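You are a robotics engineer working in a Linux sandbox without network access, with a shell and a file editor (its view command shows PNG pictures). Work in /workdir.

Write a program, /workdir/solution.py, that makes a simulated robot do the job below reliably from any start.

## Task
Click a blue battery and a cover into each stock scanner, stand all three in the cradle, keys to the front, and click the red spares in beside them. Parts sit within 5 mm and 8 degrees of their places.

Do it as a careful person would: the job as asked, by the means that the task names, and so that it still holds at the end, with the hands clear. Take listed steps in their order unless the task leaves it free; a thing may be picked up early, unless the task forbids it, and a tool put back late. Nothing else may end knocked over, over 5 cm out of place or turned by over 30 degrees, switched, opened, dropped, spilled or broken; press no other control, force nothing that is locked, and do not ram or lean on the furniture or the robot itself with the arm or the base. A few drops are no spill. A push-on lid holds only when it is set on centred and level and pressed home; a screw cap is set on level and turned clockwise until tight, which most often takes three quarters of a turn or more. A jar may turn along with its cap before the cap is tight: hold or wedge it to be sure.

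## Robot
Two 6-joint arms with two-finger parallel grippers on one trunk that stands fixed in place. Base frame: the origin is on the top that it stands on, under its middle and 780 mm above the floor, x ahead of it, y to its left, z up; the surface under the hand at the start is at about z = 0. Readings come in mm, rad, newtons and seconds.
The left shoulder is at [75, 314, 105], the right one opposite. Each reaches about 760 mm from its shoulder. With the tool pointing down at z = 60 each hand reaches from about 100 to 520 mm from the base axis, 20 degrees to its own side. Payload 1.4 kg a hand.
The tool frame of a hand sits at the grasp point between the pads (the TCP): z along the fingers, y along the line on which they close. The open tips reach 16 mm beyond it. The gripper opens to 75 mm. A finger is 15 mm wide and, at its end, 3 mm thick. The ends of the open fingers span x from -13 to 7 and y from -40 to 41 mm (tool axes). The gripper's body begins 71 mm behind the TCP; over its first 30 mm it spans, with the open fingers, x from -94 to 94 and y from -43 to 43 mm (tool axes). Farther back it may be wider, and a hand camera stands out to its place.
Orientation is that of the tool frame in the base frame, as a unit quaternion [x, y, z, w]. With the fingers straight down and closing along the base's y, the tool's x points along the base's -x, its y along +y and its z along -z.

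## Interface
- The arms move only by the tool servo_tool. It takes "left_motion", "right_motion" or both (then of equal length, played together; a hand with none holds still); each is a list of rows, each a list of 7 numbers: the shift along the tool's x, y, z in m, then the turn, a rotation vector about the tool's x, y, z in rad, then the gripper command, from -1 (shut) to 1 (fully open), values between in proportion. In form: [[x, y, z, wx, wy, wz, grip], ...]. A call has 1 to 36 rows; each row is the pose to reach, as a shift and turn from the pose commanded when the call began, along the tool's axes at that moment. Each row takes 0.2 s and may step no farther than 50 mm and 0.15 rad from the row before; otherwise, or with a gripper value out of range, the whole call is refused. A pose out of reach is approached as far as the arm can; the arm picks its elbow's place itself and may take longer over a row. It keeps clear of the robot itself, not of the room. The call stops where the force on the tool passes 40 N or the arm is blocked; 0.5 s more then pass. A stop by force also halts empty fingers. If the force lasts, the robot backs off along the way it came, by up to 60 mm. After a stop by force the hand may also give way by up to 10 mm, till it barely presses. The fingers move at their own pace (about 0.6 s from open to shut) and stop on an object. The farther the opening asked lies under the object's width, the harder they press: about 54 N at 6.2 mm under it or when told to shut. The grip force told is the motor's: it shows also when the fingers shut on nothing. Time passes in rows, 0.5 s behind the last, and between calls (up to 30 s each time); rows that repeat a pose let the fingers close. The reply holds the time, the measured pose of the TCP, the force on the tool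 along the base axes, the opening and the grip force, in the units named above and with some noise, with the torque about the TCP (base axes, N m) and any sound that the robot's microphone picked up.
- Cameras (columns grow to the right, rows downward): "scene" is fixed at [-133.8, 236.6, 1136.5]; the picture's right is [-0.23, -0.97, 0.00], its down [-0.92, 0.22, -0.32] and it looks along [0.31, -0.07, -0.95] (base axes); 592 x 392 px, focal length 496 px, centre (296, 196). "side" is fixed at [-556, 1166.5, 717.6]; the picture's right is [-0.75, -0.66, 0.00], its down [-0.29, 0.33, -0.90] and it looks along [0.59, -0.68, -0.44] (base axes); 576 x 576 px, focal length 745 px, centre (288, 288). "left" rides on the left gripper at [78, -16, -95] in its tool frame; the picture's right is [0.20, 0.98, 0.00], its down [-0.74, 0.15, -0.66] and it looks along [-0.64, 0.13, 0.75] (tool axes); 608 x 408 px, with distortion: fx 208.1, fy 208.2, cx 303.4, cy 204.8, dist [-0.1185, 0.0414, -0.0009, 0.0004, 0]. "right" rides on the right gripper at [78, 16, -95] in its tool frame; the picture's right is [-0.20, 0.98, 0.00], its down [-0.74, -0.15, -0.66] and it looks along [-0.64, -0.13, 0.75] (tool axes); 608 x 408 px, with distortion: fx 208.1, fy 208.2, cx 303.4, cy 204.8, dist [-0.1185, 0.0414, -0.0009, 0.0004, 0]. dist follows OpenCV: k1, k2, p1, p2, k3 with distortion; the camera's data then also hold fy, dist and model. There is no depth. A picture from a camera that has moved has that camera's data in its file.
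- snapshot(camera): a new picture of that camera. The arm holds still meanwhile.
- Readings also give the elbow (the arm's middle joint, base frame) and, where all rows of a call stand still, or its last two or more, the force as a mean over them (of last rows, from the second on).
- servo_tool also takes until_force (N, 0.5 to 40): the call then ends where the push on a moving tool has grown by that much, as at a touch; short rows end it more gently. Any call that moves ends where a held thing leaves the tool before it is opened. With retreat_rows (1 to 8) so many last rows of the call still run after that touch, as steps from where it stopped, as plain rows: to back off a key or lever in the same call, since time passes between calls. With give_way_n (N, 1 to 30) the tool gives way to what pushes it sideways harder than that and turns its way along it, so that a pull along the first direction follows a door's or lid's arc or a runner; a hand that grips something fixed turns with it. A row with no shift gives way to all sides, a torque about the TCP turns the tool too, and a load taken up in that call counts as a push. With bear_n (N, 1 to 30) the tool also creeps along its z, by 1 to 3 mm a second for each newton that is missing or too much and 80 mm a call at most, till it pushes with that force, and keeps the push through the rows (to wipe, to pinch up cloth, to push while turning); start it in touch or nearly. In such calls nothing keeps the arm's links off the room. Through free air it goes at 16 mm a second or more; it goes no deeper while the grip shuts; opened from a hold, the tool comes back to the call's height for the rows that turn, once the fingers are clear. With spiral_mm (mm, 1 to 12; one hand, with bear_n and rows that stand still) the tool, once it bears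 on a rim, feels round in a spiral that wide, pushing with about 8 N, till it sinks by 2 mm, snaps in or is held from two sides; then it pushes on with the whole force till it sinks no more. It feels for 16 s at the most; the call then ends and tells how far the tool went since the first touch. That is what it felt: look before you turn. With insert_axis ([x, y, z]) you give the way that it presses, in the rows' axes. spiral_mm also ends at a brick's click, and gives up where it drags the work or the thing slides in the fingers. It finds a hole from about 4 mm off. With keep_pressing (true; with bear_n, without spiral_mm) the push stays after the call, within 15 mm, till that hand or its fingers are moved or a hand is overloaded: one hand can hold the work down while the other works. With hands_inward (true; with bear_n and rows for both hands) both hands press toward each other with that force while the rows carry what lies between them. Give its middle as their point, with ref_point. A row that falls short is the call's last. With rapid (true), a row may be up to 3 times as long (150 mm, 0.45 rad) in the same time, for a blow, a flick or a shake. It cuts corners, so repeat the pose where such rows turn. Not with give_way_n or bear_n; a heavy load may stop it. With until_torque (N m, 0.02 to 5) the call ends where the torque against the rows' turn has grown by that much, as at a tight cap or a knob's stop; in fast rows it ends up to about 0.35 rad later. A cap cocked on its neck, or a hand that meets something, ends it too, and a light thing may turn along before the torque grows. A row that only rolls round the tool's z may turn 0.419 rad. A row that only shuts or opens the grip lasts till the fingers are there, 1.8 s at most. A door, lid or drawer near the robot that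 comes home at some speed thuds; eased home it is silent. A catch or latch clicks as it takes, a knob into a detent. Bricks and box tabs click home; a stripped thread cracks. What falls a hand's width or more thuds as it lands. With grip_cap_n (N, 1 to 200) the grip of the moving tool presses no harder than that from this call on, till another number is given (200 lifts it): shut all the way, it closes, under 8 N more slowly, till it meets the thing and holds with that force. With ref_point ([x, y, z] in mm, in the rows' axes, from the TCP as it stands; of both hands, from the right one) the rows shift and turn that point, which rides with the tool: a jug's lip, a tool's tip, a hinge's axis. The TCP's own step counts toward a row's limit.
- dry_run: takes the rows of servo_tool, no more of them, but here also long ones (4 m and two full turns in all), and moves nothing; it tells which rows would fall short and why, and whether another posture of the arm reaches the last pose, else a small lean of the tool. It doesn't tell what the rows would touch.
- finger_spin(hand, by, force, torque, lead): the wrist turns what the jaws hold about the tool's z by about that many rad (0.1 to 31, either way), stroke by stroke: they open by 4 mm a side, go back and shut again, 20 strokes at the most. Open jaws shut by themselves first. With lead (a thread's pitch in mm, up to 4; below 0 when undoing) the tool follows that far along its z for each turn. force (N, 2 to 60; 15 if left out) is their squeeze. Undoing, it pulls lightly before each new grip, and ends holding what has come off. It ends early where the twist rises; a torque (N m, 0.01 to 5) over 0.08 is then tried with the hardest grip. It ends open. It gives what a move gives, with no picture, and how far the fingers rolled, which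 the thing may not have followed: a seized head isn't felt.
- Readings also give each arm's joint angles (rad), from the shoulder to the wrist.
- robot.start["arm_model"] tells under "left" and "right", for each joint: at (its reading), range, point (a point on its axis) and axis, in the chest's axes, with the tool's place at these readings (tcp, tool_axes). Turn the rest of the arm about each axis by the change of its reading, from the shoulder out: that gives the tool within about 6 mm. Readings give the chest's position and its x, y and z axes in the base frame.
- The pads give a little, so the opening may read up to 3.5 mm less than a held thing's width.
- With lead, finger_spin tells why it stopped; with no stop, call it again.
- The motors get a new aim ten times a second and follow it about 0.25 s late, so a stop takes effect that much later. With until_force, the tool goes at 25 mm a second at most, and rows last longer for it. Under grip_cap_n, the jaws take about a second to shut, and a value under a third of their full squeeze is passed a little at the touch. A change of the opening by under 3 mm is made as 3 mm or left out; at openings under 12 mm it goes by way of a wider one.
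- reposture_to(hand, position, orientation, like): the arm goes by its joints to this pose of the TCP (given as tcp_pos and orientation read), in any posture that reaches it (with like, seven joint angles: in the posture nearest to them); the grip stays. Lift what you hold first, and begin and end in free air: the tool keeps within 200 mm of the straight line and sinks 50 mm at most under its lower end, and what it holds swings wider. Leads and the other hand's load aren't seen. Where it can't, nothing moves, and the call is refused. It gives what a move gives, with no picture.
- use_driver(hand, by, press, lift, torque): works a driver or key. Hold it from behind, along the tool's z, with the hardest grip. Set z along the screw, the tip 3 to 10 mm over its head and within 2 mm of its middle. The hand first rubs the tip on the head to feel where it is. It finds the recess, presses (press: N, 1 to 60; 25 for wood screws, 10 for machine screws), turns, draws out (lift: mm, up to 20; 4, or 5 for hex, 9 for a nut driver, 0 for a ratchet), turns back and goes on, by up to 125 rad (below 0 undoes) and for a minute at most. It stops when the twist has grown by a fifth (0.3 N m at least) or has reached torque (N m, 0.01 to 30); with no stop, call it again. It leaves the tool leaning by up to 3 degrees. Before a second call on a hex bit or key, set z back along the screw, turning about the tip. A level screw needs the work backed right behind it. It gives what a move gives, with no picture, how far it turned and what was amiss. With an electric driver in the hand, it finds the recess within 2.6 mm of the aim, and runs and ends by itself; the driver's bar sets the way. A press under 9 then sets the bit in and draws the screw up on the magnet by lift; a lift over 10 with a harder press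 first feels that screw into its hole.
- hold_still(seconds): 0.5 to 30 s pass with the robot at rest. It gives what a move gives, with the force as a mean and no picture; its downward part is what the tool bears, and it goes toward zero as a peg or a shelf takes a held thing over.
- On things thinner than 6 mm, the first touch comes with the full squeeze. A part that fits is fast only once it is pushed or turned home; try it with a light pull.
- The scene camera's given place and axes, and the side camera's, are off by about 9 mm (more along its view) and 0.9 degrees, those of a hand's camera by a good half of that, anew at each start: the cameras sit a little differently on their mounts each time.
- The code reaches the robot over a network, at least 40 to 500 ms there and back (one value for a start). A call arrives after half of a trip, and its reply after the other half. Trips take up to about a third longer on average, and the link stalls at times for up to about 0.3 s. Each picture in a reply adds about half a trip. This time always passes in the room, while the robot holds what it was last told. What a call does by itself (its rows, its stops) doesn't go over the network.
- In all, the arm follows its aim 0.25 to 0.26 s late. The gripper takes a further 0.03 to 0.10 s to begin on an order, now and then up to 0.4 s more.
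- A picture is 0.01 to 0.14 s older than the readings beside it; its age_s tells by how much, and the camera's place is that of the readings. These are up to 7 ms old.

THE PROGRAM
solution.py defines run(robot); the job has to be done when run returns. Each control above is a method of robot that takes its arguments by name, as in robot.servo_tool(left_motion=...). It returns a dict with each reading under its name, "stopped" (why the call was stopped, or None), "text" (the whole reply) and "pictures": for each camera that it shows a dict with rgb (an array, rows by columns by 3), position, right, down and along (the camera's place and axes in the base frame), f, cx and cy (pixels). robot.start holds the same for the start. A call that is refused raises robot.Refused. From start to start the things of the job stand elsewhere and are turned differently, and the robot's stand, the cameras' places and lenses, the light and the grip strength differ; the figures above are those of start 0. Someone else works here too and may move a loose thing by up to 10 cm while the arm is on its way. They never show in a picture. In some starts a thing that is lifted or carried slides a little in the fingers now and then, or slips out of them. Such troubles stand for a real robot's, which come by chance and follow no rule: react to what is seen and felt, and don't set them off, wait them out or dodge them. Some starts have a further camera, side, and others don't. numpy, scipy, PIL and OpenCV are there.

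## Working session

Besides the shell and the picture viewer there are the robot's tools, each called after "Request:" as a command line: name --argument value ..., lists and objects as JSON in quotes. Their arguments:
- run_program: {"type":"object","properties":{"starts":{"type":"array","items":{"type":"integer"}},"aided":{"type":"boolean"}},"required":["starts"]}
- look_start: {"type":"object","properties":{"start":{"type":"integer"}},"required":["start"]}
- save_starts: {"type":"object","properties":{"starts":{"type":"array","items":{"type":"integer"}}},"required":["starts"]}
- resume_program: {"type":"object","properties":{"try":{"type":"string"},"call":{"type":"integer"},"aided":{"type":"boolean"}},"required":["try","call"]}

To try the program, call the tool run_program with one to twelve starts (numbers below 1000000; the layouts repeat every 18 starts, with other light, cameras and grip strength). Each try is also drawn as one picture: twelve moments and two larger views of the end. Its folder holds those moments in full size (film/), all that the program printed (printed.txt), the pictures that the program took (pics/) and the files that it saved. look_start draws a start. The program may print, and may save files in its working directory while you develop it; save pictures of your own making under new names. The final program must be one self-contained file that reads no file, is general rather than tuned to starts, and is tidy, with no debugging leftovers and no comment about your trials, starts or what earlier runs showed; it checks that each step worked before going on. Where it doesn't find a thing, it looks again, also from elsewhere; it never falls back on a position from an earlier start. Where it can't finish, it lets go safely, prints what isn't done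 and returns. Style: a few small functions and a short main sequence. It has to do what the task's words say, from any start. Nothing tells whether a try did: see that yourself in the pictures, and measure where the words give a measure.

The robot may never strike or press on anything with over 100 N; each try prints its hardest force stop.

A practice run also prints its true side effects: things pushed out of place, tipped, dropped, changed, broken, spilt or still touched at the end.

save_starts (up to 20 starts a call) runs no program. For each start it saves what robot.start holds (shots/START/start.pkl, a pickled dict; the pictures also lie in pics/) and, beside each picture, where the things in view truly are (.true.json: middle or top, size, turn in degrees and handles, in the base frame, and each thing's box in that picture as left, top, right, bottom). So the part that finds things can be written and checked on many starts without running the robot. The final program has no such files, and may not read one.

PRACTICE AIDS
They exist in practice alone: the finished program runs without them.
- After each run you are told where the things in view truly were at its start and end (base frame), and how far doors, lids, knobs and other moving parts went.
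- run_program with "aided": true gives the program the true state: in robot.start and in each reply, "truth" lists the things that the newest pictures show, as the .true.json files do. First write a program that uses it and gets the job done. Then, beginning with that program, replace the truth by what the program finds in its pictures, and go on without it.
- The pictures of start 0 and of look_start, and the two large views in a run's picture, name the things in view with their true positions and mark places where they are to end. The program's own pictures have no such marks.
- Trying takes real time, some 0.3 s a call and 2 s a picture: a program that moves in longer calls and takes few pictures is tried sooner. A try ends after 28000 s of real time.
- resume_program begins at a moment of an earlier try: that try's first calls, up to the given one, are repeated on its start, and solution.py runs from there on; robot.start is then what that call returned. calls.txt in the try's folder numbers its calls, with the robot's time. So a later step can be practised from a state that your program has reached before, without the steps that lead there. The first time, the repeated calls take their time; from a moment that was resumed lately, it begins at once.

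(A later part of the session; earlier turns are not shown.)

```bash
cd /workdir/dev; cat src/p2.py
```

```text
# ---------------------------------------------------------------- what the parts look like

LIGHT, YELLOW, BLUE, RED, WHITE = np.array(
    [(2, 2, 2), (3, 3, -6), (-3, -3, 6), (6, -3, -3), (0, 6, 0)]) / 6
WALL = 4.2
EDGE = np.dtype([("point", float, 3), ("along", float, 3), ("face", float, 3), ("side", float, 3),
                 ("colour", float, 3), ("outline", bool), ("radius", float), ("room", float)])


def edge(a, b, count, face, side, colour, outline=False, radius=0, room=99):
    """Points from a to b where the colour falls off toward side; room is the way to its like."""
    a, b = np.array(a, float), np.array(b, float)
    return [(a + (b - a) * (k + .5) / count, unit(b - a), face, side, colour, outline, radius, room)
            for k in range(count)]


def patch(middle, size, counts, colour, room, face=Z):
    """The borders of a rectangle on a level face."""
    found = []
    for (along, across), count, sign in (
            (*pair, sign) for pair in zip(((X, Y), (Y, X)), counts) for sign in (-1, 1)):
        centre = middle + sign * across * (across[:2] @ size) / 2
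        half = along * max((along[:2] @ size) / 2 - 1.5, .4)
        found += edge(centre - half, centre + half, count, face, sign * across, colour, room=room)
    return found


def block(middle, size, counts, colour, radius=0, room=99):
    """The edges of a block, each of which counts where it lies on the block's outline."""
    half, found = np.array(size) / 2 - radius, []
    for (along, a, b), count in zip(((X, Y, Z), (Y, Z, X), (Z, X, Y)), counts):
        for face, side in itertools.product((a, -a), (b, -b)):
            centre, reach = middle + (face + side) * half, along * (along @ half - 2)
            found += edge(centre - reach, centre + reach, count, face, side, colour,
                          True, radius, room)
    return found


def well(floor):
    """The low black wall round a battery's seat."""
    found = []
    for sign in (-1, 1):
        for place, size, counts in ((19 * Y, (57.3, 2.8, WALL), (14, 0, 0)),
                                    (30.05 * X, (2.8, 35.2, WALL), (0, 9, 0))):
            found += block(floor + sign * place + WALL / 2 * Z, size, counts, -LIGHT, room=3)
    return found


def battery_edges(seat, height, colour, label=WHITE):
    return (patch(seat + height * Z, (44.35, 26.3), (12, 8), label, 3)
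            + block(seat + height / 2 * Z, (55, 33.3, height), (12, 8, 2), colour))


def filled_well(floor, height, *colours):
    return (battery_edges(floor + WALL * Z, height - WALL, *colours)
            + block(floor + WALL / 2 * Z, (62.9, 40.8, WALL), (12, 8, 0), -LIGHT, room=3))


def cover_edges(seat, way):
    """A cover's stripes lie a little off its middle, toward one end or the other."""
    top = seat + (way / 2, 0, 18)
    stripes = [patch(top + 4.02 * k * X, (1.9, 28.2), (0, 3), LIGHT, 1.6) for k in range(-3, 4)]
    ends = [patch(top + 4.02 * k * X, (1.9, 28.2), (1, 0), LIGHT, 4) for k in range(-3, 4)]
    return (sum(stripes + ends, patch(top, (26, 28.2), (0, 7), LIGHT, 2.5))
            + block(seat + 9 * Z, (68.9, 47.4, 18), (14, 10, 2), -LIGHT))


def cradle_edges(*spares):
    """spares are the numbers of the bays that are filled."""
    found = []
    for rim in POCKETS:
        found += patch(rim, (33.9, 68), (7, 12), LIGHT, 3) + patch(rim, (27.2, 61.3), (7, 12), -LIGHT, 3)
    for k, bay in enumerate(BAYS):
        contacts = [patch(bay + y * Y, (8, 3), (2, 1), YELLOW, 2) for y in (-5, 0, 5)]
        found += filled_well(bay, 19, RED) if k in spares else sum(contacts, well(bay))
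    return found


def card_edges():
    """The instruction card leans back; its origin is the middle of its front foot."""
    back, _, up = pose(turn=CARD_LEAN * Y)[:3, :3].T
    sides = [edge(s * 210 * Y + 3 * up, s * 210 * Y + 90 * up, 15, -back, s * Y, Z) for s in (-1, 1)]
    return sum(sides, edge(-205 * Y, 205 * Y, 30, -back, -up, Z))


def transformed(edges, T):
    edges = edges.copy()
    edges["point"] = apply(T, edges["point"])
    for key in ("along", "face", "side"):
        edges[key] = (edges[key] @ T[:3, :3].T).round(9)
    return edges


class Kind:
    """A sort of part: its body, the hump on that (foot and size) and its sets of edges."""

    def __init__(self, name, size, *looks, hump=None, frame=np.eye(4)):
        self.name, self.size, self.is_scanner = name, np.array(size, float), "scanner" in name
        self.looks, self.is_single = [np.array(edges, EDGE) for edges in looks], size[1] > 300
        blocks = [(0 * Z, self.size), (0 * Z, self.size * (1 / 3, 1, 1))] + [hump] * bool(hump)
        spans = [foot + np.multiply(size, ((-.5, -.5, 0), (.5, .5, 1))) for foot, size in blocks]
        self.hull = np.vstack([corners(*span) for span in spans])
        self.solids = [box(frame, *span) for span in spans[::2]]

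    def boxes(self, T):
        return [(T @ middle, half) for middle, half in self.solids]

    def middle(self, T):
        return apply(T, [self.size * Z / 2])[0]

    def settled(self, T):
        """The pose that it sinks to on the bare bench."""
        rest = rest_of(T)
        turn = T[:2, :3] @ rest[:2, :3].T
        level = flat(0 * Z, heading((np.trace(turn), turn[1, 0] - turn[0, 1]))) @ rest
        ground = apply(level, self.hull)[:, 2].min()
        return pose((*(self.middle(T) - self.middle(level))[:2], 6 - ground)) @ level

    def alike(self, T):
        """The poses in which it looks and fits as it does at T."""
        return [T] if self.is_scanner or self.is_single else [T, T @ flat(0 * Z, 180)]

    def guesses(self, middle, radius, fallen):
        """Many poses in which it may lie round middle: flat, or in any way after a fall."""
        count, turn = (3000, .35) if self.is_single else (30000 if fallen else 20000, np.pi)
        places = (middle + RANDOM.uniform(-radius, radius, (count, 3))) * (1, 1, 0) + 6 * Z
        poses = pose(places, Z * RANDOM.uniform(-turn, turn, (count, 1)))
        if not fallen:
            return poses
        leans = RANDOM.normal(size=(count, 3)) * (1, 1, 0) * RANDOM.uniform(0, 25 * DEG, (count, 1))
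        turns = pose(turn=leans) @ RANDOM.choice(RESTS, count, p=(.4, .2, .15, .15, .05, .05))
        points = apply(turns, self.hull)
        turns[:, :3, 3] = (Z * RANDOM.exponential(8, (count, 1)) - 2 * Z
                           - points.min(1) - np.ptp(points, axis=1) * (.5, .5, 0))
        return poses @ turns


SEAT = np.array([-11.7, 0, 20.5])
BAYS = [np.array([0, y, 12.2]) for y in (-151, -89)]
POCKETS = [np.array([.5, y, 44]) for y in (134.8, 59.6, -15.5)]
CARD_LEAN = 30 * DEG
BODY = (block(10.25 * Z, (149.55, 53.5, 20.5), (30, 12, 2), YELLOW, 4)
        + patch(-15.75 * X, (104.7, 44.8), (16, 10), -YELLOW, 4, -Z)
        + patch(-15.3 * X, (11, 27.4), (3, 8), RED, 4, -Z))

BATTERY = Kind("blue battery", (56, 34, 14), battery_edges(0 * Z, 14, BLUE))
SPARE = Kind("red spare", (56, 34, 19), battery_edges(0 * Z, 19, RED))
COVER = Kind("cover", (70, 48, 18), *(cover_edges(0 * Z, way) for way in (1, -1)))
EMPTY = Kind("empty scanner", (150, 54, 20.5), BODY + well(SEAT), hump=(SEAT, (63, 41, WALL)))
LOADED = Kind("scanner with battery", EMPTY.size,
              BODY + filled_well(SEAT, 14, (0, 0, 1), (1, 0, -.4)), hump=(SEAT, (63, 41, 14)))
CLOSED = Kind("scanner with cover", EMPTY.size, *(BODY + cover_edges(SEAT, way) for way in (1, -1)),
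              hump=(SEAT, COVER.size))
CRADLE = Kind("cradle", (100, 364, 16), cradle_edges(), cradle_edges(0), cradle_edges(1),
              hump=(POCKETS[1] * (1, 1, 0), (36, 220, 44)))
CARD = Kind("card", (170, 432, 310), card_edges(), frame=pose(turn=CARD_LEAN * Y) @ pose(80 * X))

RESTS = [pose(turn=turn * 90 * DEG) for turn in (0 * X, 2 * X, X, -X, Y, -Y)]


def rest_of(T):
    """The turn that lays a part on the side which is the lowest at T."""
    return max(RESTS, key=lambda rest: rest[2] @ (*T[2, :3], 0))


def finger_edges(width):
    found, facing = [], np.array([.6, 0, -.8])
    for s in (-1, 1):
        for a, b, count, side in (((-17.5, 0, 5), (-44.9, 0, -35), 14, (-.3, -s, .3)),
                                  ((5, 3, 8), (5.9, 5.6, -10), 6, s * Y),
                                  ((5.9, 8.2, -18), (5.9, 18.1, -42), 10, s * Y),
                                  ((5, .5, 14), (5, 1.5, 14), 2, X + Z)):
            ends = (np.array([a, b]) + Y * width / 2) * (1, s, 1)
            found += edge(*ends, count, facing, side, -LIGHT)
    return np.array(found, EDGE)


def gripper_solids(width):
    """Corner points of convex pieces that make up the fingers and the gripper's body."""
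    sections = [(16, -13, 7, 3), (-15, -32, 7, 8), (-38, -48, 7, 18), (-60, -88, 7, 30)]
    rings = [corners((back, 0, z), (front, thick, z)) + Y * width / 2
             for z, back, front, thick in sections]
    fingers = [np.vstack(pair) * (1, s, 1) for s in (-1, 1) for pair in zip(rings, rings[1:])]
    return fingers + [corners((-95, -70, -100), (7, 70, -58))]


# ---------------------------------------------------------------- pictures

Sight = collections.namedtuple("Sight", "share pose covariance support")


def best_of(sights):
    return max(sights, key=lambda sight: sight.share)


class View:
    """A picture of a hand camera. Poses here are in the camera's frame."""

    def __init__(self, picture):
        self.lens = {key: picture[key] for key in ("f", "fy", "cx", "cy", "dist")}
        self.image = cv2.GaussianBlur(np.float32(picture["rgb"]), (5, 5), .6)
        self.hidden = np.zeros(self.image.shape[:2], np.float32)

    def project(self, points):
        x, y = np.moveaxis(points[..., :2] / np.maximum(points[..., 2:], 1), -1, 0)
        k1, k2, p1, p2, k3 = self.lens["dist"]
        r = np.minimum(x * x + y * y, 25)
        bulge = 1 + r * (k1 + r * (k2 + r * k3))
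        u = x * bulge + 2 * p1 * x * y + p2 * (r + 2 * x * x)
        v = y * bulge + 2 * p2 * x * y + p1 * (r + 2 * y * y)
        return np.stack([self.lens["f"] * u + self.lens["cx"],
                         self.lens["fy"] * v + self.lens["cy"]], -1)

    def hide(self, points):
        """Leave out the pixels that a convex solid covers."""
        outline = cv2.convexHull(np.int32(np.clip(self.project(points), -2000, 2000)))
        cv2.fillConvexPoly(self.hidden, outline, 1)
        cv2.polylines(self.hidden, [outline], True, 1, 5)

    def sample(self, pixels):
        """Colours at a grid of pixels, and whether each can be seen."""
        pixels = np.float32(np.clip(pixels, -9, 2000))
        hidden = cv2.remap(self.hidden, pixels, None, cv2.INTER_LINEAR, borderValue=1)
        return cv2.remap(self.image, pixels, None, cv2.INTER_CUBIC), hidden < .1

    def lay_out(self, edges, T):
        """The edges that face the camera: their pixels, normals, scales and pose derivatives."""
        if inv(T)[2, 3] < SEAT[2] / 2:  # from its key side, a scanner hides what is on its back
            edges = edges[edges["point"][:, 2] < SEAT[2] - 1]
        points, along, face, side = (transformed(edges, T)[key] for key in EDGE.names[:4])
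        front, flank = (face * points).sum(1) < 0, (side * points).sum(1) < 0
        out = unit(np.cross(along, points))
        out *= np.sign((out * (side + face * edges["outline"][:, None])).sum(1))[:, None]
        points += out * edges["radius"][:, None]
        pixels = self.project(points)
        slopes = np.stack([self.project(points + .01 * e) - pixels for e in (X, Y, Z)], -1) * 100
        normal = unit(np.einsum("nij,nj->ni", slopes, along))[:, ::-1] * (1, -1)
        slope = np.einsum("ni,nij->nj", normal, slopes)
        sign = np.sign((slope * out).sum(1))[:, None]
        normal, slope = normal * sign, slope * sign
        scale = np.where(edges["outline"], (slope * out).sum(1), np.abs((slope * side).sum(1)))
        seen = (np.where(edges["outline"], front != flank, front) & (points[:, 2] > 20)
                & (edges["room"] * scale > 1.4) & self.sample(pixels[None])[1][0])
        change = np.c_[slope, np.cross(points, slope)] @ adjoint(T)
        return edges[seen], pixels[seen], normal[seen], scale[seen], change[seen]

    def contrast(self, edges, pixels, normal, offsets):
        """How sharply each edge's colour falls at the offsets along its normal, and how bright."""
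        def across(shift):
            line = pixels[:, None] + normal[:, None] * (offsets + shift)[:, None]
            samples = [self.sample(line + k * normal[:, None, ::-1] * (1, -1)) for k in (-1, 0, 1)]
            return np.mean([colour for colour, _ in samples], 0), samples[1][1]
        (inner, seen_inner), (outer, seen_outer) = across(-.5), across(.5)
        fall = np.einsum("nsc,nc->ns", inner - outer, edges["colour"]) * (seen_inner & seen_outer)
        return fall, (inner + outer).mean(2) / 2 + 15

    def snap(self, edges, T, spread, reach):
        """The best of many poses drawn round T, judged by the edges within reach pixels."""
        edges, pixels, normal, _, change = self.lay_out(edges, T)
        if len(edges) < 12:
            return T
        fall, light = self.contrast(edges, pixels, normal, np.arange(-reach, reach + .1, .5))
        strength, best = np.tanh(np.maximum(fall / light - .015, 0) / .06), np.zeros(6)
        for blur, share in ((reach / 3, 1), (reach / 6, .4), (reach / 12, .15)):
            blurred = gaussian_filter1d(maximum_filter1d(strength, int(blur) | 1), blur / 2 + .5)
            steps = np.vstack([best, best + RANDOM.normal(size=(2500, 6)) * spread * share])
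            cells = np.clip(np.rint(2 * (steps @ change.T + reach)), 0, 4 * reach).astype(int)
            best = steps[(blurred[np.arange(len(edges)), cells].mean(1)
                          - .01 * ((steps / spread) ** 2).sum(1)).argmax()]
        return moved(T, best)

    def refine(self, edges, T, prior, spread):
        """Fit a pose to the nearest edges, and tell which share of them match."""
        covariance = np.diag(spread ** 2)
        for reach in (3, 3, 2, 2, 1.5, 1.5):
            seen, pixels, normal, scale, change = self.lay_out(edges, T)
            if len(seen) < 20:
                return Sight(0, T, covariance, 0)
            offsets = np.arange(-reach - .25, reach + .3, .25)
            fall, light = self.contrast(seen, pixels, normal, offsets)
            near = np.abs(offsets) <= np.minimum(reach, seen["room"] * scale)[:, None]
            rows, peak = np.arange(len(seen)), np.where(near, fall, -999).argmax(1)
            a, b, c = (fall[rows, peak + k] for k in (-1, 0, 1))
            sharp = (b > .022 * light[rows, peak]) & (b >= a) & (b >= c)
            miss = offsets[peak] + (a - c) / np.minimum(a - 2 * b + c, -1e-6) / 8
            pull, step = motion(inv(T) @ prior) / spread ** 2, np.zeros(6)
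            for _ in range(3):
                weight = sharp / (1 + ((miss - change @ step) * 4 / reach) ** 2) / .5 ** 2
                covariance = inv(change.T @ (weight[:, None] * change) + np.diag(spread ** -2))
                step = covariance @ (change.T @ (weight * miss) + pull)
            T = moved(T, step)
        match, crosswise = sharp & (np.abs(miss - change @ step) < .8), np.abs(seen["along"][:, 1]) > .9
        share = min(match[which].sum() / max(which.sum(), least)
                    for which, least in ((crosswise, 4), (~crosswise, 20)))
        return Sight(share, T, covariance, match.sum() - (~match).sum())

    def fit(self, edges, T, spread):
        """Find a part's pose near T; spread tells how far off T may be, in mm and degrees."""
        spread = np.multiply(spread, (1, 1, 1, DEG, DEG, DEG))
        fits = [self.refine(edges, T, T, spread)]
        for reach in (14, 30):
            if fits[-1].share < .85:
                near = self.snap(edges, self.snap(edges, T, spread, reach), spread / 3, 8)
                fits.append(self.refine(edges, near, T, spread))
        return best_of(fits)

    def find(self, kind, T, spread):
        return best_of(self.fit(edges, T, spread) for edges in kind.looks)

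    def edge_maps(self, colours):
        """For each colour and each of 16 ways in the picture, how sharply it falls off that way."""
        image, maps = cv2.GaussianBlur(self.image, (5, 5), .8), []
        ways = np.float32([flat(0 * Z, k * 22.5)[:2, 0] for k in range(16)])
        for colour in np.float32(colours):
            level, light = image @ colour, image.mean(2) + 15
            fall = -np.stack(np.gradient(level)[::-1], -1)
            strength = np.tanh(np.maximum(norm(fall, axis=-1) / light - .01, 0) / .05)
            if abs(colour.sum()) < .01 and colour @ YELLOW > -1:
                strength *= cv2.dilate(np.uint8(level > .15 * light), np.ones((5, 5)))
            maps += [strength * np.maximum(unit(fall) @ way, 0) ** 4 * (self.hidden == 0)
                     for way in ways]
        return maps

    def agreement(self, edges, layers, poses, maps):
        """For each of many poses, by how much the edges found outweigh the edges missing."""
        eye = inv(poses)[:, None, :3, 3]
        rays = edges["point"] - eye
        front, flank = (np.einsum("nmi,mi->nm", rays, edges[key]) < 0 for key in ("face", "side"))
        seen = np.where(edges["outline"], front != flank, front)
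        seen &= (eye[..., 2] > SEAT[2] / 2) | (edges["point"][:, 2] < SEAT[2] - 1)
        n, m = np.nonzero(seen)
        out, turns = unit(np.cross(edges["along"][m], rays[n, m])), poses[n, :3, :3]
        outward = edges["side"] + edges["face"] * edges["outline"][:, None]
        out *= np.sign((out * outward[m]).sum(1))[:, None]
        points = np.einsum("nij,nj->ni", turns, rays[n, m] + out * edges["radius"][m, None])
        way = np.rint(heading(np.einsum("nij,nj->in", turns, out)) / 22.5).astype(int) % 16
        u, v = np.clip(np.rint(self.project(points)), 0, np.array(maps.shape[:0:-1]) - 1).astype(int).T
        return np.bincount(n, maps[16 * layers[m] + way, v, u], len(poses))

    def candidates(self, kind, poses, spread, count):
        """Breed the likeliest poses of a kind from many guesses, by steps of about spread."""
        edges = kind.looks[0][kind.looks[0]["room"] > 2]
        edges = edges[::max(2, len(edges) // 120)]
        colours, layers = np.unique(edges["colour"], axis=0, return_inverse=True)
        sharp, blind = self.edge_maps(colours), np.pad(self.hidden[1:-1, 1:-1], 1, constant_values=1)
        for reach in (9, 7, 5, 5, 3, 3, 1):
            maps = np.array([np.where(blind, -.1, cv2.blur(cv2.dilate(one, np.ones((reach, reach))),
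                                                           (reach, reach)) - .35) for one in sharp])
            scores = np.concatenate([self.agreement(edges, layers, poses[k:k + 2000], maps)
                                     for k in range(0, len(poses), 2000)])
            best = distinct(kind, poses[np.argsort(-scores)[:5000]], 15 * reach)
            steps = RANDOM.normal(size=(len(best), 400 // reach, 6)) * spread * reach / 9
            steps[:, 0] = 0
            poses = (best[:, None] @ pose(steps[..., :3], steps[..., 3:] * DEG)).reshape(-1, 4, 4)
        return best[:count]


def distinct(kind, poses, count):
    """The first so many poses, without those that are much like an earlier one."""
    marks = np.array([apply(T, kind.hull[[0, 3, 5]]).reshape(-1, 9) for T in kind.alike(poses)])
    kept, left = [], np.arange(len(poses))
    while len(left) and len(kept) < count:
        kept.append(left[0])
        apart = norm(marks[:, left] - marks[0, left[0]], axis=-1).min(0)
        left = left[apart > 1.2 * min(kind.size[1], 54)]
    return poses[kept]
```

```bash
cd /workdir/dev; cat src/p3.py
```

```text
# ---------------------------------------------------------------- the map

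# The mast and the plates that the arms stand on, in the base frame.
FIXTURES = [((-80, -55, 0), (30, 55, 900)), ((20, 200, 0), (95, 400, 10)),
            ((20, -400, 0), (95, -200, 10))]
# Room left for other things round the work, in the cradle's frame: behind, left and right.
MARGINS = [((302, -900, -8), (600, 900, 42)), ((338, -900, -8), (600, 900, 250)),
           ((318, -900, -8), (600, -572, 210)), ((100, 422, -8), (600, 900, 92)),
           ((-40, -900, -8), (50, -575, 72))]


def floor(height):
    return box(np.eye(4), (-500, -1200, -200), (1200, 1200, height))


class Part:
    """share tells how well the part was seen; it is zero once the part is built in."""

    def __init__(self, kind, T):
        self.kind, self.pose, self.share, self.in_hand = kind, T, 0, None
        self.lost = self.astray = self.laid_out = False
        self.vain_searches = 0


class Hand(Arm):
    """An arm with its camera."""

    def __init__(self, robot, side, reply):
        super().__init__(robot, side, reply)
        self.given_mount, self.finger_pictures = self.mount, []
        self.as_gripped, self.parked = None, True

    @property
    def camera(self):
        return self.tool @ self.mount

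    @property
    def span(self):
        axis = np.abs(self.as_gripped[1, :3]).argmax()
        return next(2 * half[axis] for _, half in self.load.kind.solids if half[axis] < 37)

    @property
    def holding(self):
        return -9 < self.value("width") - self.span < 4

    def check_grip(self):
        if self.load and not self.holding:
            raise Trouble(f"the {self.load.kind.name} is not in the fingers")

    def send(self, steps, **options):
        stopped = super().send(steps, **options)
        self.check_grip()
        return stopped

    def hold(self, part, T):
        """Note that the fingers have a part that is at T."""
        self.load = part
        self.as_gripped = part.in_hand = inv(self.tool) @ T

    def calibrate(self, picture):
        """Find where the camera really sits from the open fingers, seen on many backgrounds."""
        self.finger_pictures.append(picture["rgb"])
        view = View({**picture, "rgb": np.mean(self.finger_pictures, 0)})
        sight = view.fit(finger_edges(75), inv(self.given_mount), (4, 4, 4, .3, .3, .3))
        if sight.share > .45:
            self.mount = inv(sight.pose)

    def view(self):
        """A new picture, without the fingers and the load; checks how the load sits."""
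        picture = self.robot.snapshot(camera=self.side)["pictures"][self.side]
        width = self.value("width")
        if width > 74.5 and len(self.finger_pictures) < 8:
            self.calibrate(picture)
        view = View(picture)
        for solid in gripper_solids(width):
            view.hide(apply(inv(self.mount), solid))
        if self.load:
            self.check_load(view)
            view.hide(apply(inv(self.mount) @ self.load.in_hand, self.load.kind.hull))
        return view

    def check_load(self, view):
        """A load may sink a little in the fingers; any other slide has to show clearly."""
        part, expected = self.load, inv(self.mount) @ self.as_gripped
        across, down = np.abs([self.as_gripped[1, :3], (self.tool @ self.as_gripped)[2, :3]])
        sunk = view.find(part.kind, expected, np.r_[.3 + .7 * across + 2 * down, 1 - across / 2])
        lowered = [inv(self.camera) @ pose(-depth * Z) @ self.tool @ part.in_hand
                   for depth in ((0,) if sunk.share > .75 else (0, 14, 28))]
        slid = max((view.find(part.kind, T, np.r_[7 - 5 * across, 2 + 8 * across]) for T in lowered),
                   key=lambda sight: sight.support)
        say('inhand', part.kind.name, '%.2f %d' % (sunk.share, sunk.support), six(inv(expected) @ sunk.pose), '%.2f %d' % (slid.share, slid.support), six(inv(expected) @ slid.pose))  # dev
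        if slid.share > max(.55, sunk.share + .1) and slid.support > sunk.support + 13:
            part.in_hand = self.mount @ slid.pose
        elif sunk.share > .45:
            part.in_hand = self.mount @ sunk.pose


class Bench:
    """The hands and the parts. A Kalman filter keeps joint errors and part poses in agreement."""

    def __init__(self, robot):
        reply = dict(robot.start)
        self.hands = self.left, self.right = [Hand(robot, side, reply) for side in ("left", "right")]
        self.parts, self.in_cradle, self.frame = [], [], None
        self.doubt = np.diag(np.tile(np.r_[Arm.STEADY_ERROR, Arm.POSTURE_ERROR], 2) ** 2)

    def all(self, *kinds):
        return [part for part in self.parts if part.kind in kinds and part.share]

    @property
    def cradle(self):
        return best_of(self.all(CRADLE))

    @property
    def lying(self):
        return ([part for part in self.parts
                 if part.share and part.in_hand is None and not part.vain_searches]
                + [Part(kind, self.cradle.pose @ seat) for kind, seat in self.in_cradle])

    def other(self, hand):
        return self.left if hand is self.right else self.right

    def slots(self, part):
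        return 24 + 6 * self.parts.index(part) + np.arange(6)

    def add(self, kind, T):
        self.parts.append(Part(kind, T))
        self.doubt = np.pad(self.doubt, (0, 6))
        self.place(self.parts[-1], T)
        return self.parts[-1]

    def place(self, part, T, astray=False):
        """Start afresh on a part that is at about T: flat on the bench, unless it is astray."""
        part.pose = T if astray else flat((*part.kind.middle(T)[:2], 6), heading(T[:3, 0]))
        part.in_hand, part.astray, slots = None, astray, self.slots(part)
        spread = (30, 30, 30, .3, .3, .3) if astray else (60, 60, 5, 0, 0, .35)
        self.doubt[slots], self.doubt[:, slots] = 0, 0
        self.doubt[slots, slots] = np.square(spread)

    def observe(self, hand, part, sight):
        """Take in a sight of a part, unless it disagrees with what is known."""
        arm, slots = 12 * self.hands.index(hand) + np.arange(12), self.slots(part)
        T = hand.camera @ sight.pose
        noise = sight.covariance + np.diag([0, 0, 0, 1, 1, 0]) * (DEG / 4) ** 2
        if (inv(part.pose) @ T)[0, 0] < 0 and len(part.kind.alike(T)) > 1:
            T, noise = T @ flat(0 * Z, 180), noise * np.outer([-1, -1, 1] * 2, [-1, -1, 1] * 2)
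        miss, H = motion(inv(part.pose) @ T), np.zeros((6, len(self.doubt)))
        H[:, arm] = -np.tile(adjoint(inv(T)) @ hand.jacobian(hand.joints), 2)
        H[:, slots] = np.eye(6)
        kept, fresh = np.ones(len(self.doubt)), np.zeros(len(self.doubt))
        kept[arm[6:]] = hand.nearness
        fresh[slots] = np.square([.7, .7, .5, .005, .005, .005]) * (self.doubt[slots, slots] > 0)
        for play in (0, 1, 2) if sight.share > .55 else (0,):
            fresh[arm[6:]] = (Arm.POSTURE_ERROR ** 2 * (1.02 - hand.nearness ** 2)
                              + (play * Arm.PLAY) ** 2)
            doubt = self.doubt * np.outer(kept, kept) + np.diag(fresh)
            weight = inv(H @ doubt @ H.T + noise * (1 + play))
            if miss @ weight @ miss < 25:
                break
        else:
            say('  obs REJECTED', part.kind.name, xyzw(part.pose), 'miss', six(inv(part.pose) @ T), 'chi %.0f' % (miss @ weight @ miss))  # dev
            return False
        say('  obs', part.kind.name, xyzw(part.pose), 'miss', six(inv(part.pose) @ T), 'chi %.0f' % (miss @ weight @ miss), play, 'dq', hand.offsets / DEG)  # dev
        gain = doubt @ H.T @ weight
        self.doubt, change = doubt - gain @ H @ doubt, gain @ miss
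        hand.errors[1] *= hand.nearness
        hand.checked_at = hand.value("joint angles")
        for one, step in zip(self.hands, change[:24].reshape(2, 2, 6)):
            one.errors += step
        for one, step in zip(self.parts, change[24:].reshape(-1, 6)):
            one.pose = moved(one.pose, step)
        return True

    def update(self, hand, part, sight):
        """Take in a sight of a part that may have been moved; false unless it lies flat."""
        if self.observe(hand, part, sight):
            return True
        self.place(part, hand.camera @ sight.pose)
        return self.observe(hand, part, sight)

    def view(self, hand):
        view = hand.view()
        for kind, seat in self.in_cradle:
            if kind is CLOSED:
                view.hide(apply(inv(hand.camera) @ self.cradle.pose @ seat, kind.hull))
        return view

    def spot(self, hand, view, kind, middle, radius, fallen=False):
        """Sights of a kind round middle, the best first."""
        steps, spread, count = (((5, 5, 5, 7, 7, 7), (3, 3, 3, 4, 4, 4), 12) if fallen
                                else ((6, 6, 0, 0, 0, 6), (5, 5, 5, 2, 2, 4), 6))
        guesses = inv(hand.camera) @ kind.guesses(middle, radius, fallen)
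        guesses = list(view.candidates(kind, guesses, steps, 2 if kind.is_single else count))
        if kind.is_scanner:
            guesses += [T @ flat(0 * Z, 180) for T in guesses[:4]]
        sights, found = [view.find(kind, T, spread) for T in guesses], []
        for sight in sorted(sights, key=lambda sight: -(sight.support if fallen else sight.share)):
            place = kind.middle(hand.camera @ sight.pose)
            if fallen: say('   fallen? %.2f %d' % (sight.share, sight.support), place, (hand.camera @ sight.pose)[2, :3] * 100) if sight.support > 15 else 0  # dev
            if (sight.share > (.55 if fallen else .68) and sight.support > 25 * fallen
                    and -8 < place[2] < 100 + kind.size[2] and norm((place - middle)[:2]) < 1.5 * radius
                    and all(distance(kind.middle(sight.pose), kind.boxes(one.pose)) > 8
                            for one in found)):
                found.append(sight)
        return found

    def owner(self, kind, T, margin=8):
        """The known part that lies where a part of this kind was seen, if any."""
        for part in self.lying:
            built_in = (kind, part.kind) in ((BATTERY, LOADED), (COVER, CLOSED))
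            boxes = part.kind.boxes(part.pose)[:1 + built_in]
            if not part.lost and part.kind is not CARD and distance(kind.middle(T), boxes) < margin:
                return part

    def note(self, hand, view, kind, middle, radius):
        """Enter all parts of a kind that a view shows lying flat round middle."""
        for sight in self.spot(hand, view, kind, middle, radius):
            T = hand.camera @ sight.pose
            twins = [part for part in self.all(kind) if part.lost or kind.is_single]
            part = self.owner(kind, T) or (twins[0] if twins else self.add(kind, T))
            say(' note', kind.name, '%.2f' % sight.share, xyzw(T))  # dev
            take_in = self.update if sight.share > part.share or part.lost else self.observe
            if part.kind is kind and part in self.parts and take_in(hand, part, sight):
                part.share, part.lost, part.vain_searches = max(part.share, sight.share), False, 0

    def track(self, hand, part):
        """A further look at a part that has just been located; false if it doesn't show."""
        sight = self.view(hand).find(part.kind, inv(hand.camera) @ part.pose, (2, 2, 2, 1, 1, 1))
        say('track', part.kind.name, '%.2f' % sight.share)  # dev
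        return sight.share > .45 and self.observe(hand, part, sight)

    def locate(self, hand, part):
        """Look at a part; it may have been moved."""
        view = self.view(hand)
        sight = view.find(part.kind, inv(hand.camera) @ part.pose, (6, 6, 5, 1.5, 1.5, 4))
        say('locate', part.kind.name, '%.2f %d' % (sight.share, sight.support))  # dev
        if sight.share > .5 and self.observe(hand, part, sight):
            return
        for sight in [sight] if sight.share > .75 else self.spot(
                hand, view, part.kind, part.pose[:3, 3], 130):
            if (self.owner(part.kind, hand.camera @ sight.pose) in (part, None)
                    and self.update(hand, part, sight)):
                return
        part.lost = True
        raise Trouble(f"the {part.kind.name} is not where it was")

    def obstacles(self, *but):
        """The fixtures, the parts, and those margins of the work that no part lies in."""
        boxes, parts = [box(np.eye(4), *fixture) for fixture in FIXTURES], self.lying
        if self.frame is not None:
            used = np.vstack([apply(p.pose, p.kind.hull) for p in parts if p.kind is not CARD])
            margins = [box(self.frame, *margin) for margin in MARGINS]
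            boxes += [margin for margin in margins if distance(used, [margin]).min() > 6]
        return sum((part.kind.boxes(part.pose) for part in parts if part not in but), boxes)

    def go(self, hand, target, alone=True):
        """Take a hand to a pose, after the other one has made way."""
        if alone and not self.other(hand).parked:
            self.park(self.other(hand))
        hand.parked = False
        hand.travel(target, [floor(0)] + self.obstacles())

    def park(self, hand):
        bearing = 65 if hand is self.left else 0
        self.go(hand, hand_pose(hand.around(bearing, 230, 150), bearing, 10), alone=False)
        hand.parked = True

    def look_out(self, hand, bearing, radius, tilt, kinds):
        """Look for parts from a place round the arm's base, if there is a way to it."""
        target = hand_pose(hand.around(bearing, radius, 150), bearing, tilt)
        with contextlib.suppress(NoRoom):
            self.go(hand, target)
            view, ahead = self.view(hand), target[:3, 2] / -target[2, 2]
            for kind in kinds:
                self.note(hand, view, kind, target[:3, 3] + 160 * ahead, 190)

    def survey(self, hand, wanted, lookouts):
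        """Look from one place after another until the wanted numbers of parts are known."""
        for lookout in lookouts:
            if any(sum(not part.lost for part in self.all(kind)) < count
                   for kind, count in wanted.items()):
                self.look_out(hand, *lookout, wanted)

    def look_at(self, place, height, variety):
        """The nearer hand takes a picture of a place; variety is how oddly it may stand."""
        for _ in range(20):
            hand = min(self.hands, key=lambda hand: (
                norm(place - hand.base[:3, 3]) + 100 * bool(hand.load) + RANDOM.normal(0, variety)))
            side = flat(place * (1, 1, 0), hand.bearing(place) + RANDOM.normal(0, 25 + variety / 3))
            back, up, tilt = RANDOM.uniform((20, -20, 5), (80, 25, 20))
            with contextlib.suppress(NoRoom):
                self.go(hand, side @ hand_pose((-back, 0, height + up), 0, tilt))
                if not hand.load and hand.opening < 75:
                    hand.grip(75)
                return hand, self.view(hand)
            variety += 5
        raise NoRoom("no hand can get a look at the place")

    def search(self, part):
        """Look for a lost part from ever new places, till two looks agree on how it lies."""
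        kind, last, sights = part.kind, part.pose, []
        for look in range(12):
            variety = 10 * look + 30 * part.vain_searches
            aim = (kind.middle(part.pose) if sights
                   else kind.middle(last) + RANDOM.normal(0, variety * .6, 3) * (1, 1, 0))
            hand, view = self.look_at(aim, 110 + kind.size[0] / 2, variety)
            say('search', kind.name, look, hand.side, aim)  # dev
            again = view.find(kind, inv(hand.camera) @ part.pose, (8, 8, 8, 3, 3, 4))
            if sights: say('  again %.2f %d' % (again.share, again.support))  # dev
            if sights and again.share > .55 and again.support > 20 and self.observe(hand, part, again):
                part.lost, part.vain_searches = False, 0
                say('FOUND', kind.name, kind.middle(part.pose), part.pose[2, :3] * 100, true_of(kind, part.pose))  # dev
                return
            sights = [sight for sight in self.spot(hand, view, kind, aim, 130, not kind.is_single)
                      if not self.owner(kind, hand.camera @ sight.pose, 2)]
            self.place(part, hand.camera @ sights[0].pose if sights else last,
                       astray=bool(sights) and not kind.is_single)
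            if sights:
                self.observe(hand, part, sights[0])
        self.place(part, last)
        part.vain_searches += 1
        raise Trouble(f"the {kind.name} cannot be found")
```

```bash
cd /workdir/dev; cat src/p4.py
```

```text
# ---------------------------------------------------------------- handling

TIGHT, ENOUGH, PLENTY = -4, 2, 5
GRASP_HEIGHTS = {BATTERY: 25, SPARE: 27, COVER: 24}
LEANS = (0, 45, 62, 78, 92)
# Places to lay things down and to hand a scanner over, in the cradle's frame.
SPOTS = [(x, y, 0) for y in (-283, -420, -510, 310) for x in (-40, 38, -118, 135)]
HAND_OVER = hand_pose((-25, -260, 122), 90, 65) @ inv(hand_pose((15, 0, 18), 180))
BY_THE_TOP = pose((-58, 0, 10), -Y * 90 * DEG) @ hand_pose(0 * Z, 0, 20)
# Bearing, radius and tilt of the places from which each hand looks for its parts.
LOOKOUTS = {"left": [(70, 230, 20), (52, 330, 25), (45, 300, 15), (60, 380, 20), (90, 230, 15),
                     (50, 200, 10)],
            "right": [(35, 260, 10), (15, 400, 20), (15, 300, 10), (25, 180, 0), (25, 380, 10),
                      (5, 380, 10), (45, 200, 10), (0, 230, 5), (60, 280, 10)]}


def grasps(kind, T, shifts=(0,), tilts=(0, 10, 20, 35, 42), widest=60):
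    """Poses of the hand in the frame of a part that lies at T, each with its opening."""
    rest = rest_of(T)
    level = pose(kind.size * Z / 2) @ inv(rest)
    ground, top = apply(inv(level), kind.hull)[:, 2].min(), np.abs(rest[2, :3]) @ kind.size / 2
    height = ground + GRASP_HEIGHTS.get(kind, 18) if rest is RESTS[0] else max(ground + 19, top - 15)
    for tilt, shift, yaw in itertools.product(tilts, shifts, (0, 180, 90, -90)):
        grasp = level @ hand_pose((*shift * rest[:2, 0], height + abs(tilt) / 20), yaw, tilt)
        span = np.abs(grasp[:3, 1]) @ kind.size
        on_the_hump = kind.is_scanner and span < 50 and grasp[0, 3] < 35
        if span < widest and not on_the_hump:
            yield grasp, min(75, span + 11)
    if kind is CLOSED and rest is RESTS[0] and widest > COVER.size[0]:
        for tilt, yaw in itertools.product(tilts, (90, -90)):
            yield hand_pose(SEAT + (GRASP_HEIGHTS[COVER] - 3) * Z, yaw, tilt), 75


def room_at(hand, boxes, kind, place, grasp, opening):
    """The room for a hand that grips a part at a place, and on the way down to it."""
    boxes = boxes + [floor(apply(place, kind.hull)[:, 2].min() - 5)]
    room = min(PLENTY, hand.room(place @ grasp, boxes, opening))
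    if room < TIGHT:
        return room
    return min(room, hand.room(above(place @ grasp, 45), boxes, opening, slack=8))


def choose(bench, hand, part, options, start, goals, least=ENOUGH):
    """The first grasp and opening with about the most room at start and at a goal, if any."""
    room, best = functools.partial(room_at, hand, bench.obstacles(part), part.kind), None
    for option in options:
        at_start = room(start, *option)
        for goal in goals:
            if at_start >= least and (at_both := min(at_start, room(goal, *option))) >= least:
                best, least = option, at_both + 1
        if least > PLENTY:
            break
    return best


def cramped(bench, hand, part, T):
    return not choose(bench, hand, part, grasps(part.kind, T), T, [T])


def roomiest(bench, hand, goals):
    """The first of the goals where the hand has enough room to set its load, else the best."""
    boxes, best, most = bench.obstacles(), None, TIGHT - 1
    for goal in goals:
        room = room_at(hand, boxes, hand.load.kind, goal, inv(hand.load.in_hand), hand.span + 11)
        if room > most:
            best, most = goal, room
        if most >= ENOUGH:
            break
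    return best


def space(bench, part, place, *but):
    """How far a part would be from all else if it lay at a place."""
    points = np.vstack([part.kind.hull, part.kind.hull * (.66, 0, 1)])
    return distance(apply(place, points), bench.obstacles(part, *but)).min()


def free_places(bench, part, lean):
    """Poses to set a part down in: flat, or leaning so that it tips onto its underside."""
    places = (bench.frame @ flat(spot, yaw) for spot in SPOTS for yaw in range(-90, 270, 30))
    free = itertools.islice((place for place in places if space(bench, part, place) > 12), 40)
    pivots = [(axis, np.cross(axis, Z) * part.kind.size / 2) for axis in (X, -X, Y, -Y)]
    return [place @ pose(pivot, axis * lean * DEG) @ pose(-pivot)
            for place in free for axis, pivot in pivots[:4 if lean else 1]]


def approach(bench, hand, part, target, opening):
    """Hover over a pose in a part's frame; false if the part turns out to have been moved."""
    planned = part.pose
    bench.go(hand, above(part.pose @ target, 45))
    hand.grip(opening)
    for height in (25, 21):
        if height == 25 or not bench.track(hand, part):
            bench.locate(hand, part)
        if max(gap(planned, part.pose)) > 12:
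            return False
        hand.settle(above(part.pose @ target, height))
    return True


def take(bench, hand, part, grasp, opening):
    """Pick a part up; false if that has to be planned anew."""
    say('take', hand.side, part.kind.name, six(grasp), opening)  # dev
    if not approach(bench, hand, part, grasp, opening):
        return False
    for _ in range(2):
        hand.line(part.pose @ grasp, until_force=12)
        if gap(hand.tool, part.pose @ grasp)[0] < 9:
            break
    else:
        raise Trouble(f"the fingers do not get round the {part.kind.name}")
    hand.settle(part.pose @ grasp)
    say('grasp', part.kind.name, six(inv(part.pose @ grasp) @ hand.tool))  # dev
    hand.hold(part, part.pose)
    hand.grip(0)
    hand.view()
    hand.shift(35 * Z)
    hand.view()
    return True


def let_go(bench, hand, leaning=False):
    """Open the fingers and draw them clear."""
    part, opening, hand.load = hand.load, max(hand.span, hand.value("width")) + 12, None
    bench.place(part, hand.tool @ part.in_hand)
    hand.grip(min(75, opening))
    hand.line(hand.tool @ pose(-70 * Z) if leaning else pose(50 * Z) @ hand.tool)


def put(bench, hand, places):
    """Set the load down in one of the free places; false if the hand has room in none."""
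    part, place = hand.load, roomiest(bench, hand, places)
    if place is None:
        return False
    bench.go(hand, pose(45 * Z) @ place @ inv(part.in_hand))
    hand.view()
    hand.settle(pose(28 * Z) @ place @ inv(part.in_hand))
    hand.line(pose(-16 * Z) @ place @ inv(part.in_hand), until_force=8)
    say('put', xyzw(place), place[2, :3] * 100, six(inv(place) @ hand.tool @ part.in_hand))  # dev
    part.lost = place[2, 2] < .9
    let_go(bench, hand, leaning=part.lost)
    if not part.lost:
        bench.locate(hand, part)
    return True


def set_down(bench, hand):
    if not any(put(bench, hand, free_places(bench, hand.load, lean)) for lean in LEANS):
        raise NoRoom(f"there is no room to set the {hand.load.kind.name} down")


def lay_anew(bench, first, part, suits, least):
    """Either hand lays a part in a place that suits, or tips it back toward its underside."""
    shifts = (0, 45, -45) if part.kind.is_scanner else (0,)
    options = list(grasps(part.kind, part.pose, shifts, (0, 20, 40, -20, -40, 55), 72))
    hands = [hand for hand in (first, bench.other(first)) if not hand.load
             and choose(bench, hand, part, options, part.pose, [part.pose], least)]
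    tilt = np.arccos(np.clip(part.pose[2, 2], -1, 1)) / DEG
    for lean in (lean for lean in LEANS if hands and lean < max(1, tilt - 8)):
        places = [place for place in free_places(bench, part, lean) if lean or suits(place)]
        for hand in hands:
            if option := choose(bench, hand, part, options, part.pose, places, least):
                say('lay anew', hand.side, lean, len(places))  # dev
                if take(bench, hand, part, *option) and not put(bench, hand, places):
                    set_down(bench, hand)
                return True
    return False


def drags(part):
    """Ways to slide an empty scanner, each with the place for the fingertips in its well."""
    if part.kind is EMPTY and part.pose[2, 2] > .97:
        for length, slant in itertools.product((-90, 90, -150, 150), (.35, -.35, 0)):
            way = length * np.array([1, slant, 0])
            yield part.pose[:3, :3] @ way, part.pose @ pose(SEAT + np.sign(way) * (12, 5, 0))


def pushes(part):
    """Ways to slide any part, each with the place for the fingertips behind it."""
    for length, yaw in itertools.product((60, 130, 200, 270, 340), (0, 180, 90, -90)):
        frame = flat(part.kind.middle(part.pose), heading(part.pose[:3, 0]) + yaw)
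        back = apply(inv(frame) @ part.pose, part.kind.hull)[:, 0].min()
        yield length * frame[:3, 0], frame @ flat((back - 12, 0, -3), 90)


def plan_slide(bench, hand, part, ways, least):
    """A way that ends where the fingers get round a part, and the hand's pose in its frame."""
    margin = min(ENOUGH, space(bench, part, part.pose) - 6)
    for way, tips in ways(part):
        middle, end = pose(way / 2) @ part.pose, pose(way) @ part.pose
        touches = [(inv(part.pose) @ tips @ hand_pose(0 * Z, yaw, tilt) @ pose(turn=X * roll * DEG)
                    @ pose(-16 * Z), 0)
                   for roll, tilt, yaw in itertools.product((0, 15, -15), (0, 15, 30), (0, 180))]
        if (all(space(bench, part, T) > margin for T in (middle, end))
                and not cramped(bench, hand, part, part.kind.settled(end))
                and (touch := choose(bench, hand, part, touches, part.pose, [end], least))):
            return way, touch[0]


def slide(bench, hand, part, ways, least):
    """Drag or push a part with the shut fingers, out of a place where they find no room."""
    plan = not hand.load and cramped(bench, hand, part, part.pose) and plan_slide(
        bench, hand, part, ways, least)
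    if not plan:
        return False
    way, touch = plan
    say('slide', hand.side, ways.__name__, way, six(touch))  # dev
    hand.grip(30)
    if approach(bench, hand, part, touch, 30):
        hand.grip(0)
        hand.line(pose(-8 * (ways is drags) * Z) @ part.pose @ touch, until_force=5)
        start = hand.tool[:3, 3]
        hand.shift(way, stride=6, **({"bear_n": 2} if ways is drags else {"until_force": 15}))
        say('slide end', six(inv(part.pose) @ hand.tool @ inv(touch)))  # dev
        bench.place(part, pose(hand.tool[:3, 3] - start) @ part.pose)
        part.lost = ways is pushes
        hand.shift(60 * Z)
        hand.grip(65)
        if not part.lost:
            bench.locate(hand, part)
    return True


def pick(bench, hand, part, goals, shifts=(0,)):
    """Pick a part up so that it can be set at a goal; lay it anew or pull it out if need be."""
    def plan(T, least=ENOUGH):
        return rest_of(T) is RESTS[0] and choose(
            bench, hand, part, grasps(part.kind, T, shifts), T, goals, least)

    for _ in range(8):
        if hand.load:
            return
        if part.lost:
            bench.search(part)
        for least in (ENOUGH, TIGHT):
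            if option := plan(part.pose, least):
                take(bench, hand, part, *option)
            if (option or slide(bench, hand, part, drags, ENOUGH)
                    or lay_anew(bench, hand, part, plan, least)
                    or any(slide(bench, one, part, pushes, least) for one in bench.hands)):
                break
        else:
            break
    raise Trouble(f"the {part.kind.name} cannot be picked up")


def handiest(bench, hand, kind, near):
    """The part of a kind to deal with next: the held one, a fallen one, else a free one near by."""
    def waiting():
        return [part for part in bench.all(kind) if not (part.laid_out and kind is EMPTY)]

    def rank(part):
        return (part.vain_searches, not (part.lost or part.astray),
                cramped(bench, hand, part, part.pose), norm((part.pose - near)[:2, 3]))

    if hand.load:
        return hand.load
    if all(part.vain_searches for part in waiting()):
        known = sum(not part.lost for part in bench.all(kind))
        bench.survey(hand, {kind: known + 1}, LOOKOUTS[hand.side])
    if not waiting():
        raise Trouble(f"no {kind.name} is to be seen")
    part = min(waiting(), key=rank)
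    if part.lost:
        bench.search(part)
    return part


def lower(bench, hand, host, seat, heights):
    """Bring the load over a seat of host by sight and set it in; returns how high it stays."""
    def over(height):
        return pose(height * Z) @ host.pose @ seat @ inv(hand.load.in_hand)

    if host.lost:
        bench.search(host)
    for _ in range(3):
        planned = host.pose
        bench.go(hand, over(heights[0]))
        bench.locate(hand, host)
        if max(gap(planned, host.pose)) < 15:
            break
    for height in heights[1:-1]:
        hand.settle(over(height), .6)
        bench.track(hand, host)
        true_offset(host, hand, seat)  # dev
    hand.settle(over(heights[-1]), .6)
    say('over', six(inv(host.pose @ seat) @ hand.tool @ hand.load.in_hand))  # dev
    hand.line(over(-6), until_force=6)
    say('touch', six(inv(host.pose @ seat) @ hand.tool @ hand.load.in_hand))  # dev
    if (hand.tool - over(0))[2, 3] > 2.5:
        hand.bear(8, 4, spiral_mm=4)
        say('spiral', six(inv(host.pose @ seat) @ hand.tool @ hand.load.in_hand))  # dev
    return (hand.tool - over(0))[2, 3]


def click_in(bench, hand, host, seat):
    """Press the load home on a seat of host and let go; false, with it in hand, if no click."""
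    part, clicks, pressed = hand.load, hand.clicks, 6
    goal = roomiest(bench, hand, part.kind.alike(host.pose @ seat))
    if goal is None:
        say('no room at seat')  # dev
        return False
    seat = inv(host.pose) @ goal
    lower(bench, hand, host, seat, (80, 45, 20, 9, 8))
    for force in (14, 22, 30):
        if hand.clicks == clicks and force == 22:
            hand.bear(10, 4, spiral_mm=3)
            say('spiral', six(inv(host.pose @ seat) @ hand.tool @ hand.load.in_hand))  # dev
        if hand.clicks == clicks:
            hand.bear(pressed := force, 12)
            say('pressed', six(inv(host.pose @ seat) @ hand.tool @ hand.load.in_hand))  # dev
    hand.shift(.45 * pressed * Z)
    print(part.kind.name, part.pose[:2, 3].round(), 'on', bench.parts.index(host), hand.clicks > clicks, pressed)  # dev
    if hand.clicks == clicks:
        hand.shift(45 * Z)
        return False
    let_go(bench, hand)
    part.share = 0
    return True


def recover(bench, afresh):
    """After a trouble: note what was dropped, lift the hands; afresh, set their loads down too."""
    for hand in bench.hands:
        if hand.load and not hand.holding:
            say('DROP', hand.side, hand.load.kind.name, hand.load.kind.middle(hand.tool @ hand.load.in_hand))  # dev
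            hand.load.lost = True
            let_go(bench, hand)
        elif hand.tool[2, 3] < 90:
            hand.shift((90 - hand.tool[2, 3]) * Z)
        if hand.load and afresh:
            set_down(bench, hand)


# ---------------------------------------------------------------- the job

def explore(bench):
    """Find the parts, the cradle and the card behind it."""
    left, right = bench.hands
    bench.survey(left, {EMPTY: 3}, LOOKOUTS["left"][:2])
    bench.survey(left, {CRADLE: 1, CARD: 1},
                 [(-20, 180, 10), (0, 200, 15), (-40, 200, 10), (20, 180, 10), (-10, 160, 20)])
    if not (bench.all(CRADLE) and bench.all(CARD)):
        raise Trouble("the cradle and the card are not both to be seen")
    bench.frame = bench.cradle.pose
    bench.survey(left, {EMPTY: 3}, LOOKOUTS["left"][2:])
    bench.look_out(right, 66, 380, 25, [CRADLE])
    bench.survey(right, {BATTERY: 3, SPARE: 2, COVER: 3}, LOOKOUTS["right"])
    bench.frame = bench.cradle.pose
    for part in bench.parts: say('MAP', part.kind.name, xyzw(part.pose), '%.2f' % part.share)  # dev


def lay_out(bench, to_go):
    """The left hand brings a scanner to where both hands reach it."""
    scanner = handiest(bench, bench.left, EMPTY, bench.left.base)
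    spots = [bench.frame @ flat(spot, -90) for spot in SPOTS[:4]]
    spots = [spot for spot in spots if space(bench, scanner, spot, *bench.all(CARD)) > ENOUGH]
    pick(bench, bench.left, scanner, spots[:to_go], (0, -20, 20))
    if not put(bench, bench.left, spots[:to_go]):
        raise NoRoom("there is no room to lay the scanner out")
    scanner.laid_out = True


def fit(bench, kind, before, after):
    """The right hand clicks a part into a scanner, trying one scanner after the other."""
    hosts = list(RANDOM.permutation(bench.all(before)))
    if not hosts:
        raise Trouble(f"no {before.name} is to be seen")
    part = handiest(bench, bench.right, kind, bench.right.base)
    pick(bench, bench.right, part, kind.alike(hosts[0].pose @ pose(SEAT)))
    for host in hosts:
        if click_in(bench, bench.right, host, pose(SEAT)):
            host.kind = after
            return
    raise Trouble(f"the {kind.name} does not click")


def hand_over(bench, scanner):
    """The right hand raises a scanner upright; the left takes its top, from the keys' side."""
    (left, right), goal = bench.hands, bench.frame @ HAND_OVER
    pick(bench, right, scanner, [goal], (15, 30))
    bench.go(right, goal @ inv(scanner.in_hand))
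    right.view()
    held = right.tool @ scanner.in_hand
    left.grip(75)
    bench.go(left, held @ BY_THE_TOP @ pose(-80 * Z), alone=False)
    for back, doubt in ((45, 10), (25, 3), (0, 3), (0, 3)):
        sight = left.view().find(CLOSED, inv(left.camera) @ held, np.repeat((doubt, doubt / 3), 3))
        say('keys %.2f' % sight.share, six(inv(held) @ left.camera @ sight.pose))  # dev
        if sight.share < .6:
            break
        held = left.camera @ sight.pose
        left.settle(held @ BY_THE_TOP @ pose(-back * Z))
    if sight.share < .6 or not 45 < left.grip(0) < 58:
        left.grip(75)
        left.line(left.tool @ pose(-60 * Z))
        raise Trouble("the left hand does not get hold of the scanner")
    right.load = None
    left.hold(scanner, held)
    right.grip(75)
    right.line(right.tool @ pose(-50 * Z))
    bench.park(right)
    left.check_grip()


def stand(bench, pocket):
    """Stand a scanner in a pocket of the cradle, keys to the front."""
    left, seat = bench.left, pose(pocket + 43 * Z, Y * 90 * DEG) @ pose(-10.25 * Z)
    scanner = left.load or handiest(bench, bench.right, CLOSED, bench.frame @ HAND_OVER)
    if scanner.in_hand is None and rest_of(scanner.pose) is not RESTS[0] and (option := choose(
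            bench, left, scanner, grasps(CLOSED, scanner.pose, (-55,)), scanner.pose,
            [bench.cradle.pose @ seat])):
        take(bench, left, scanner, *option)
    if not left.load:
        hand_over(bench, scanner)
    left.view()
    if lower(bench, left, bench.cradle, seat, (55, 42, 38)) > 6:
        left.shift(50 * Z)
        raise Trouble("the scanner does not go into its pocket")
    let_go(bench, left)
    sight = left.view().find(CLOSED, inv(left.camera) @ bench.cradle.pose @ seat, (3,) * 6)
    say('stood %.2f %d' % (sight.share, sight.support), six(inv(bench.cradle.pose @ seat) @ left.camera @ sight.pose))  # dev
    if sight.share < .45:
        scanner.lost = True
        raise Trouble("the scanner does not stand in its pocket")
    scanner.share = 0
    bench.in_cradle.append((CLOSED, seat))


def add_spare(bench):
    """The right hand clicks a spare into a free bay of the cradle."""
    bays = [pose(bay) for bay in BAYS
            if all(gap(pose(bay), seat)[0] > 1 for _, seat in bench.in_cradle)]
    spare = handiest(bench, bench.right, SPARE, bench.right.base)
    pick(bench, bench.right, spare, [T for bay in bays for T in SPARE.alike(bench.cradle.pose @ bay)])
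    for bay in bays:
        if click_in(bench, bench.right, bench.cradle, bay):
            bench.in_cradle.append((SPARE, bay))
            return
    raise Trouble("the red spare does not click")


def clear_away(bench):
    """Set down what the hands still hold and take them clear of the work."""
    for hand in bench.hands:
        with contextlib.suppress(NoRoom):
            recover(bench, afresh=True)
        if hand.load:
            hand.shift(-hand.tool[2, 3] * Z, until_force=8)
            let_go(bench, hand)
        bench.park(hand)


def attempt(bench, step, *details):
    """Try a step till it works; false if it never does."""
    for failures in range(9):
        try:
            if failures:
                recover(bench, afresh=failures % 3 == 0)
            say('STEP', step.__name__)  # dev
            step(bench, *details)
            return True
        except (Trouble, bench.left.robot.Refused) as trouble:
            say('TROUBLE', trouble)  # dev
            print(f"{step.__name__}: {trouble}")
    return False


def run(robot):
    bench = Bench(robot)
    steps = ([(explore,)] + [(lay_out, to_go) for to_go in (3, 2, 1)]
             + [(fit, BATTERY, EMPTY, LOADED)] * 3 + [(fit, COVER, LOADED, CLOSED)] * 3
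             + [(stand, pocket) for pocket in POCKETS] + [(add_spare,)] * 2)
    bench, steps = resumed(robot, bench, steps)  # dev
    while steps and attempt(bench, *steps[0]):
        steps.pop(0)
        bench.left_to_do = len(steps)  # dev
    attempt(bench, clear_away)
    print("Not done: " + ", ".join(step[0].__name__ for step in steps) if steps else "All done.")
```

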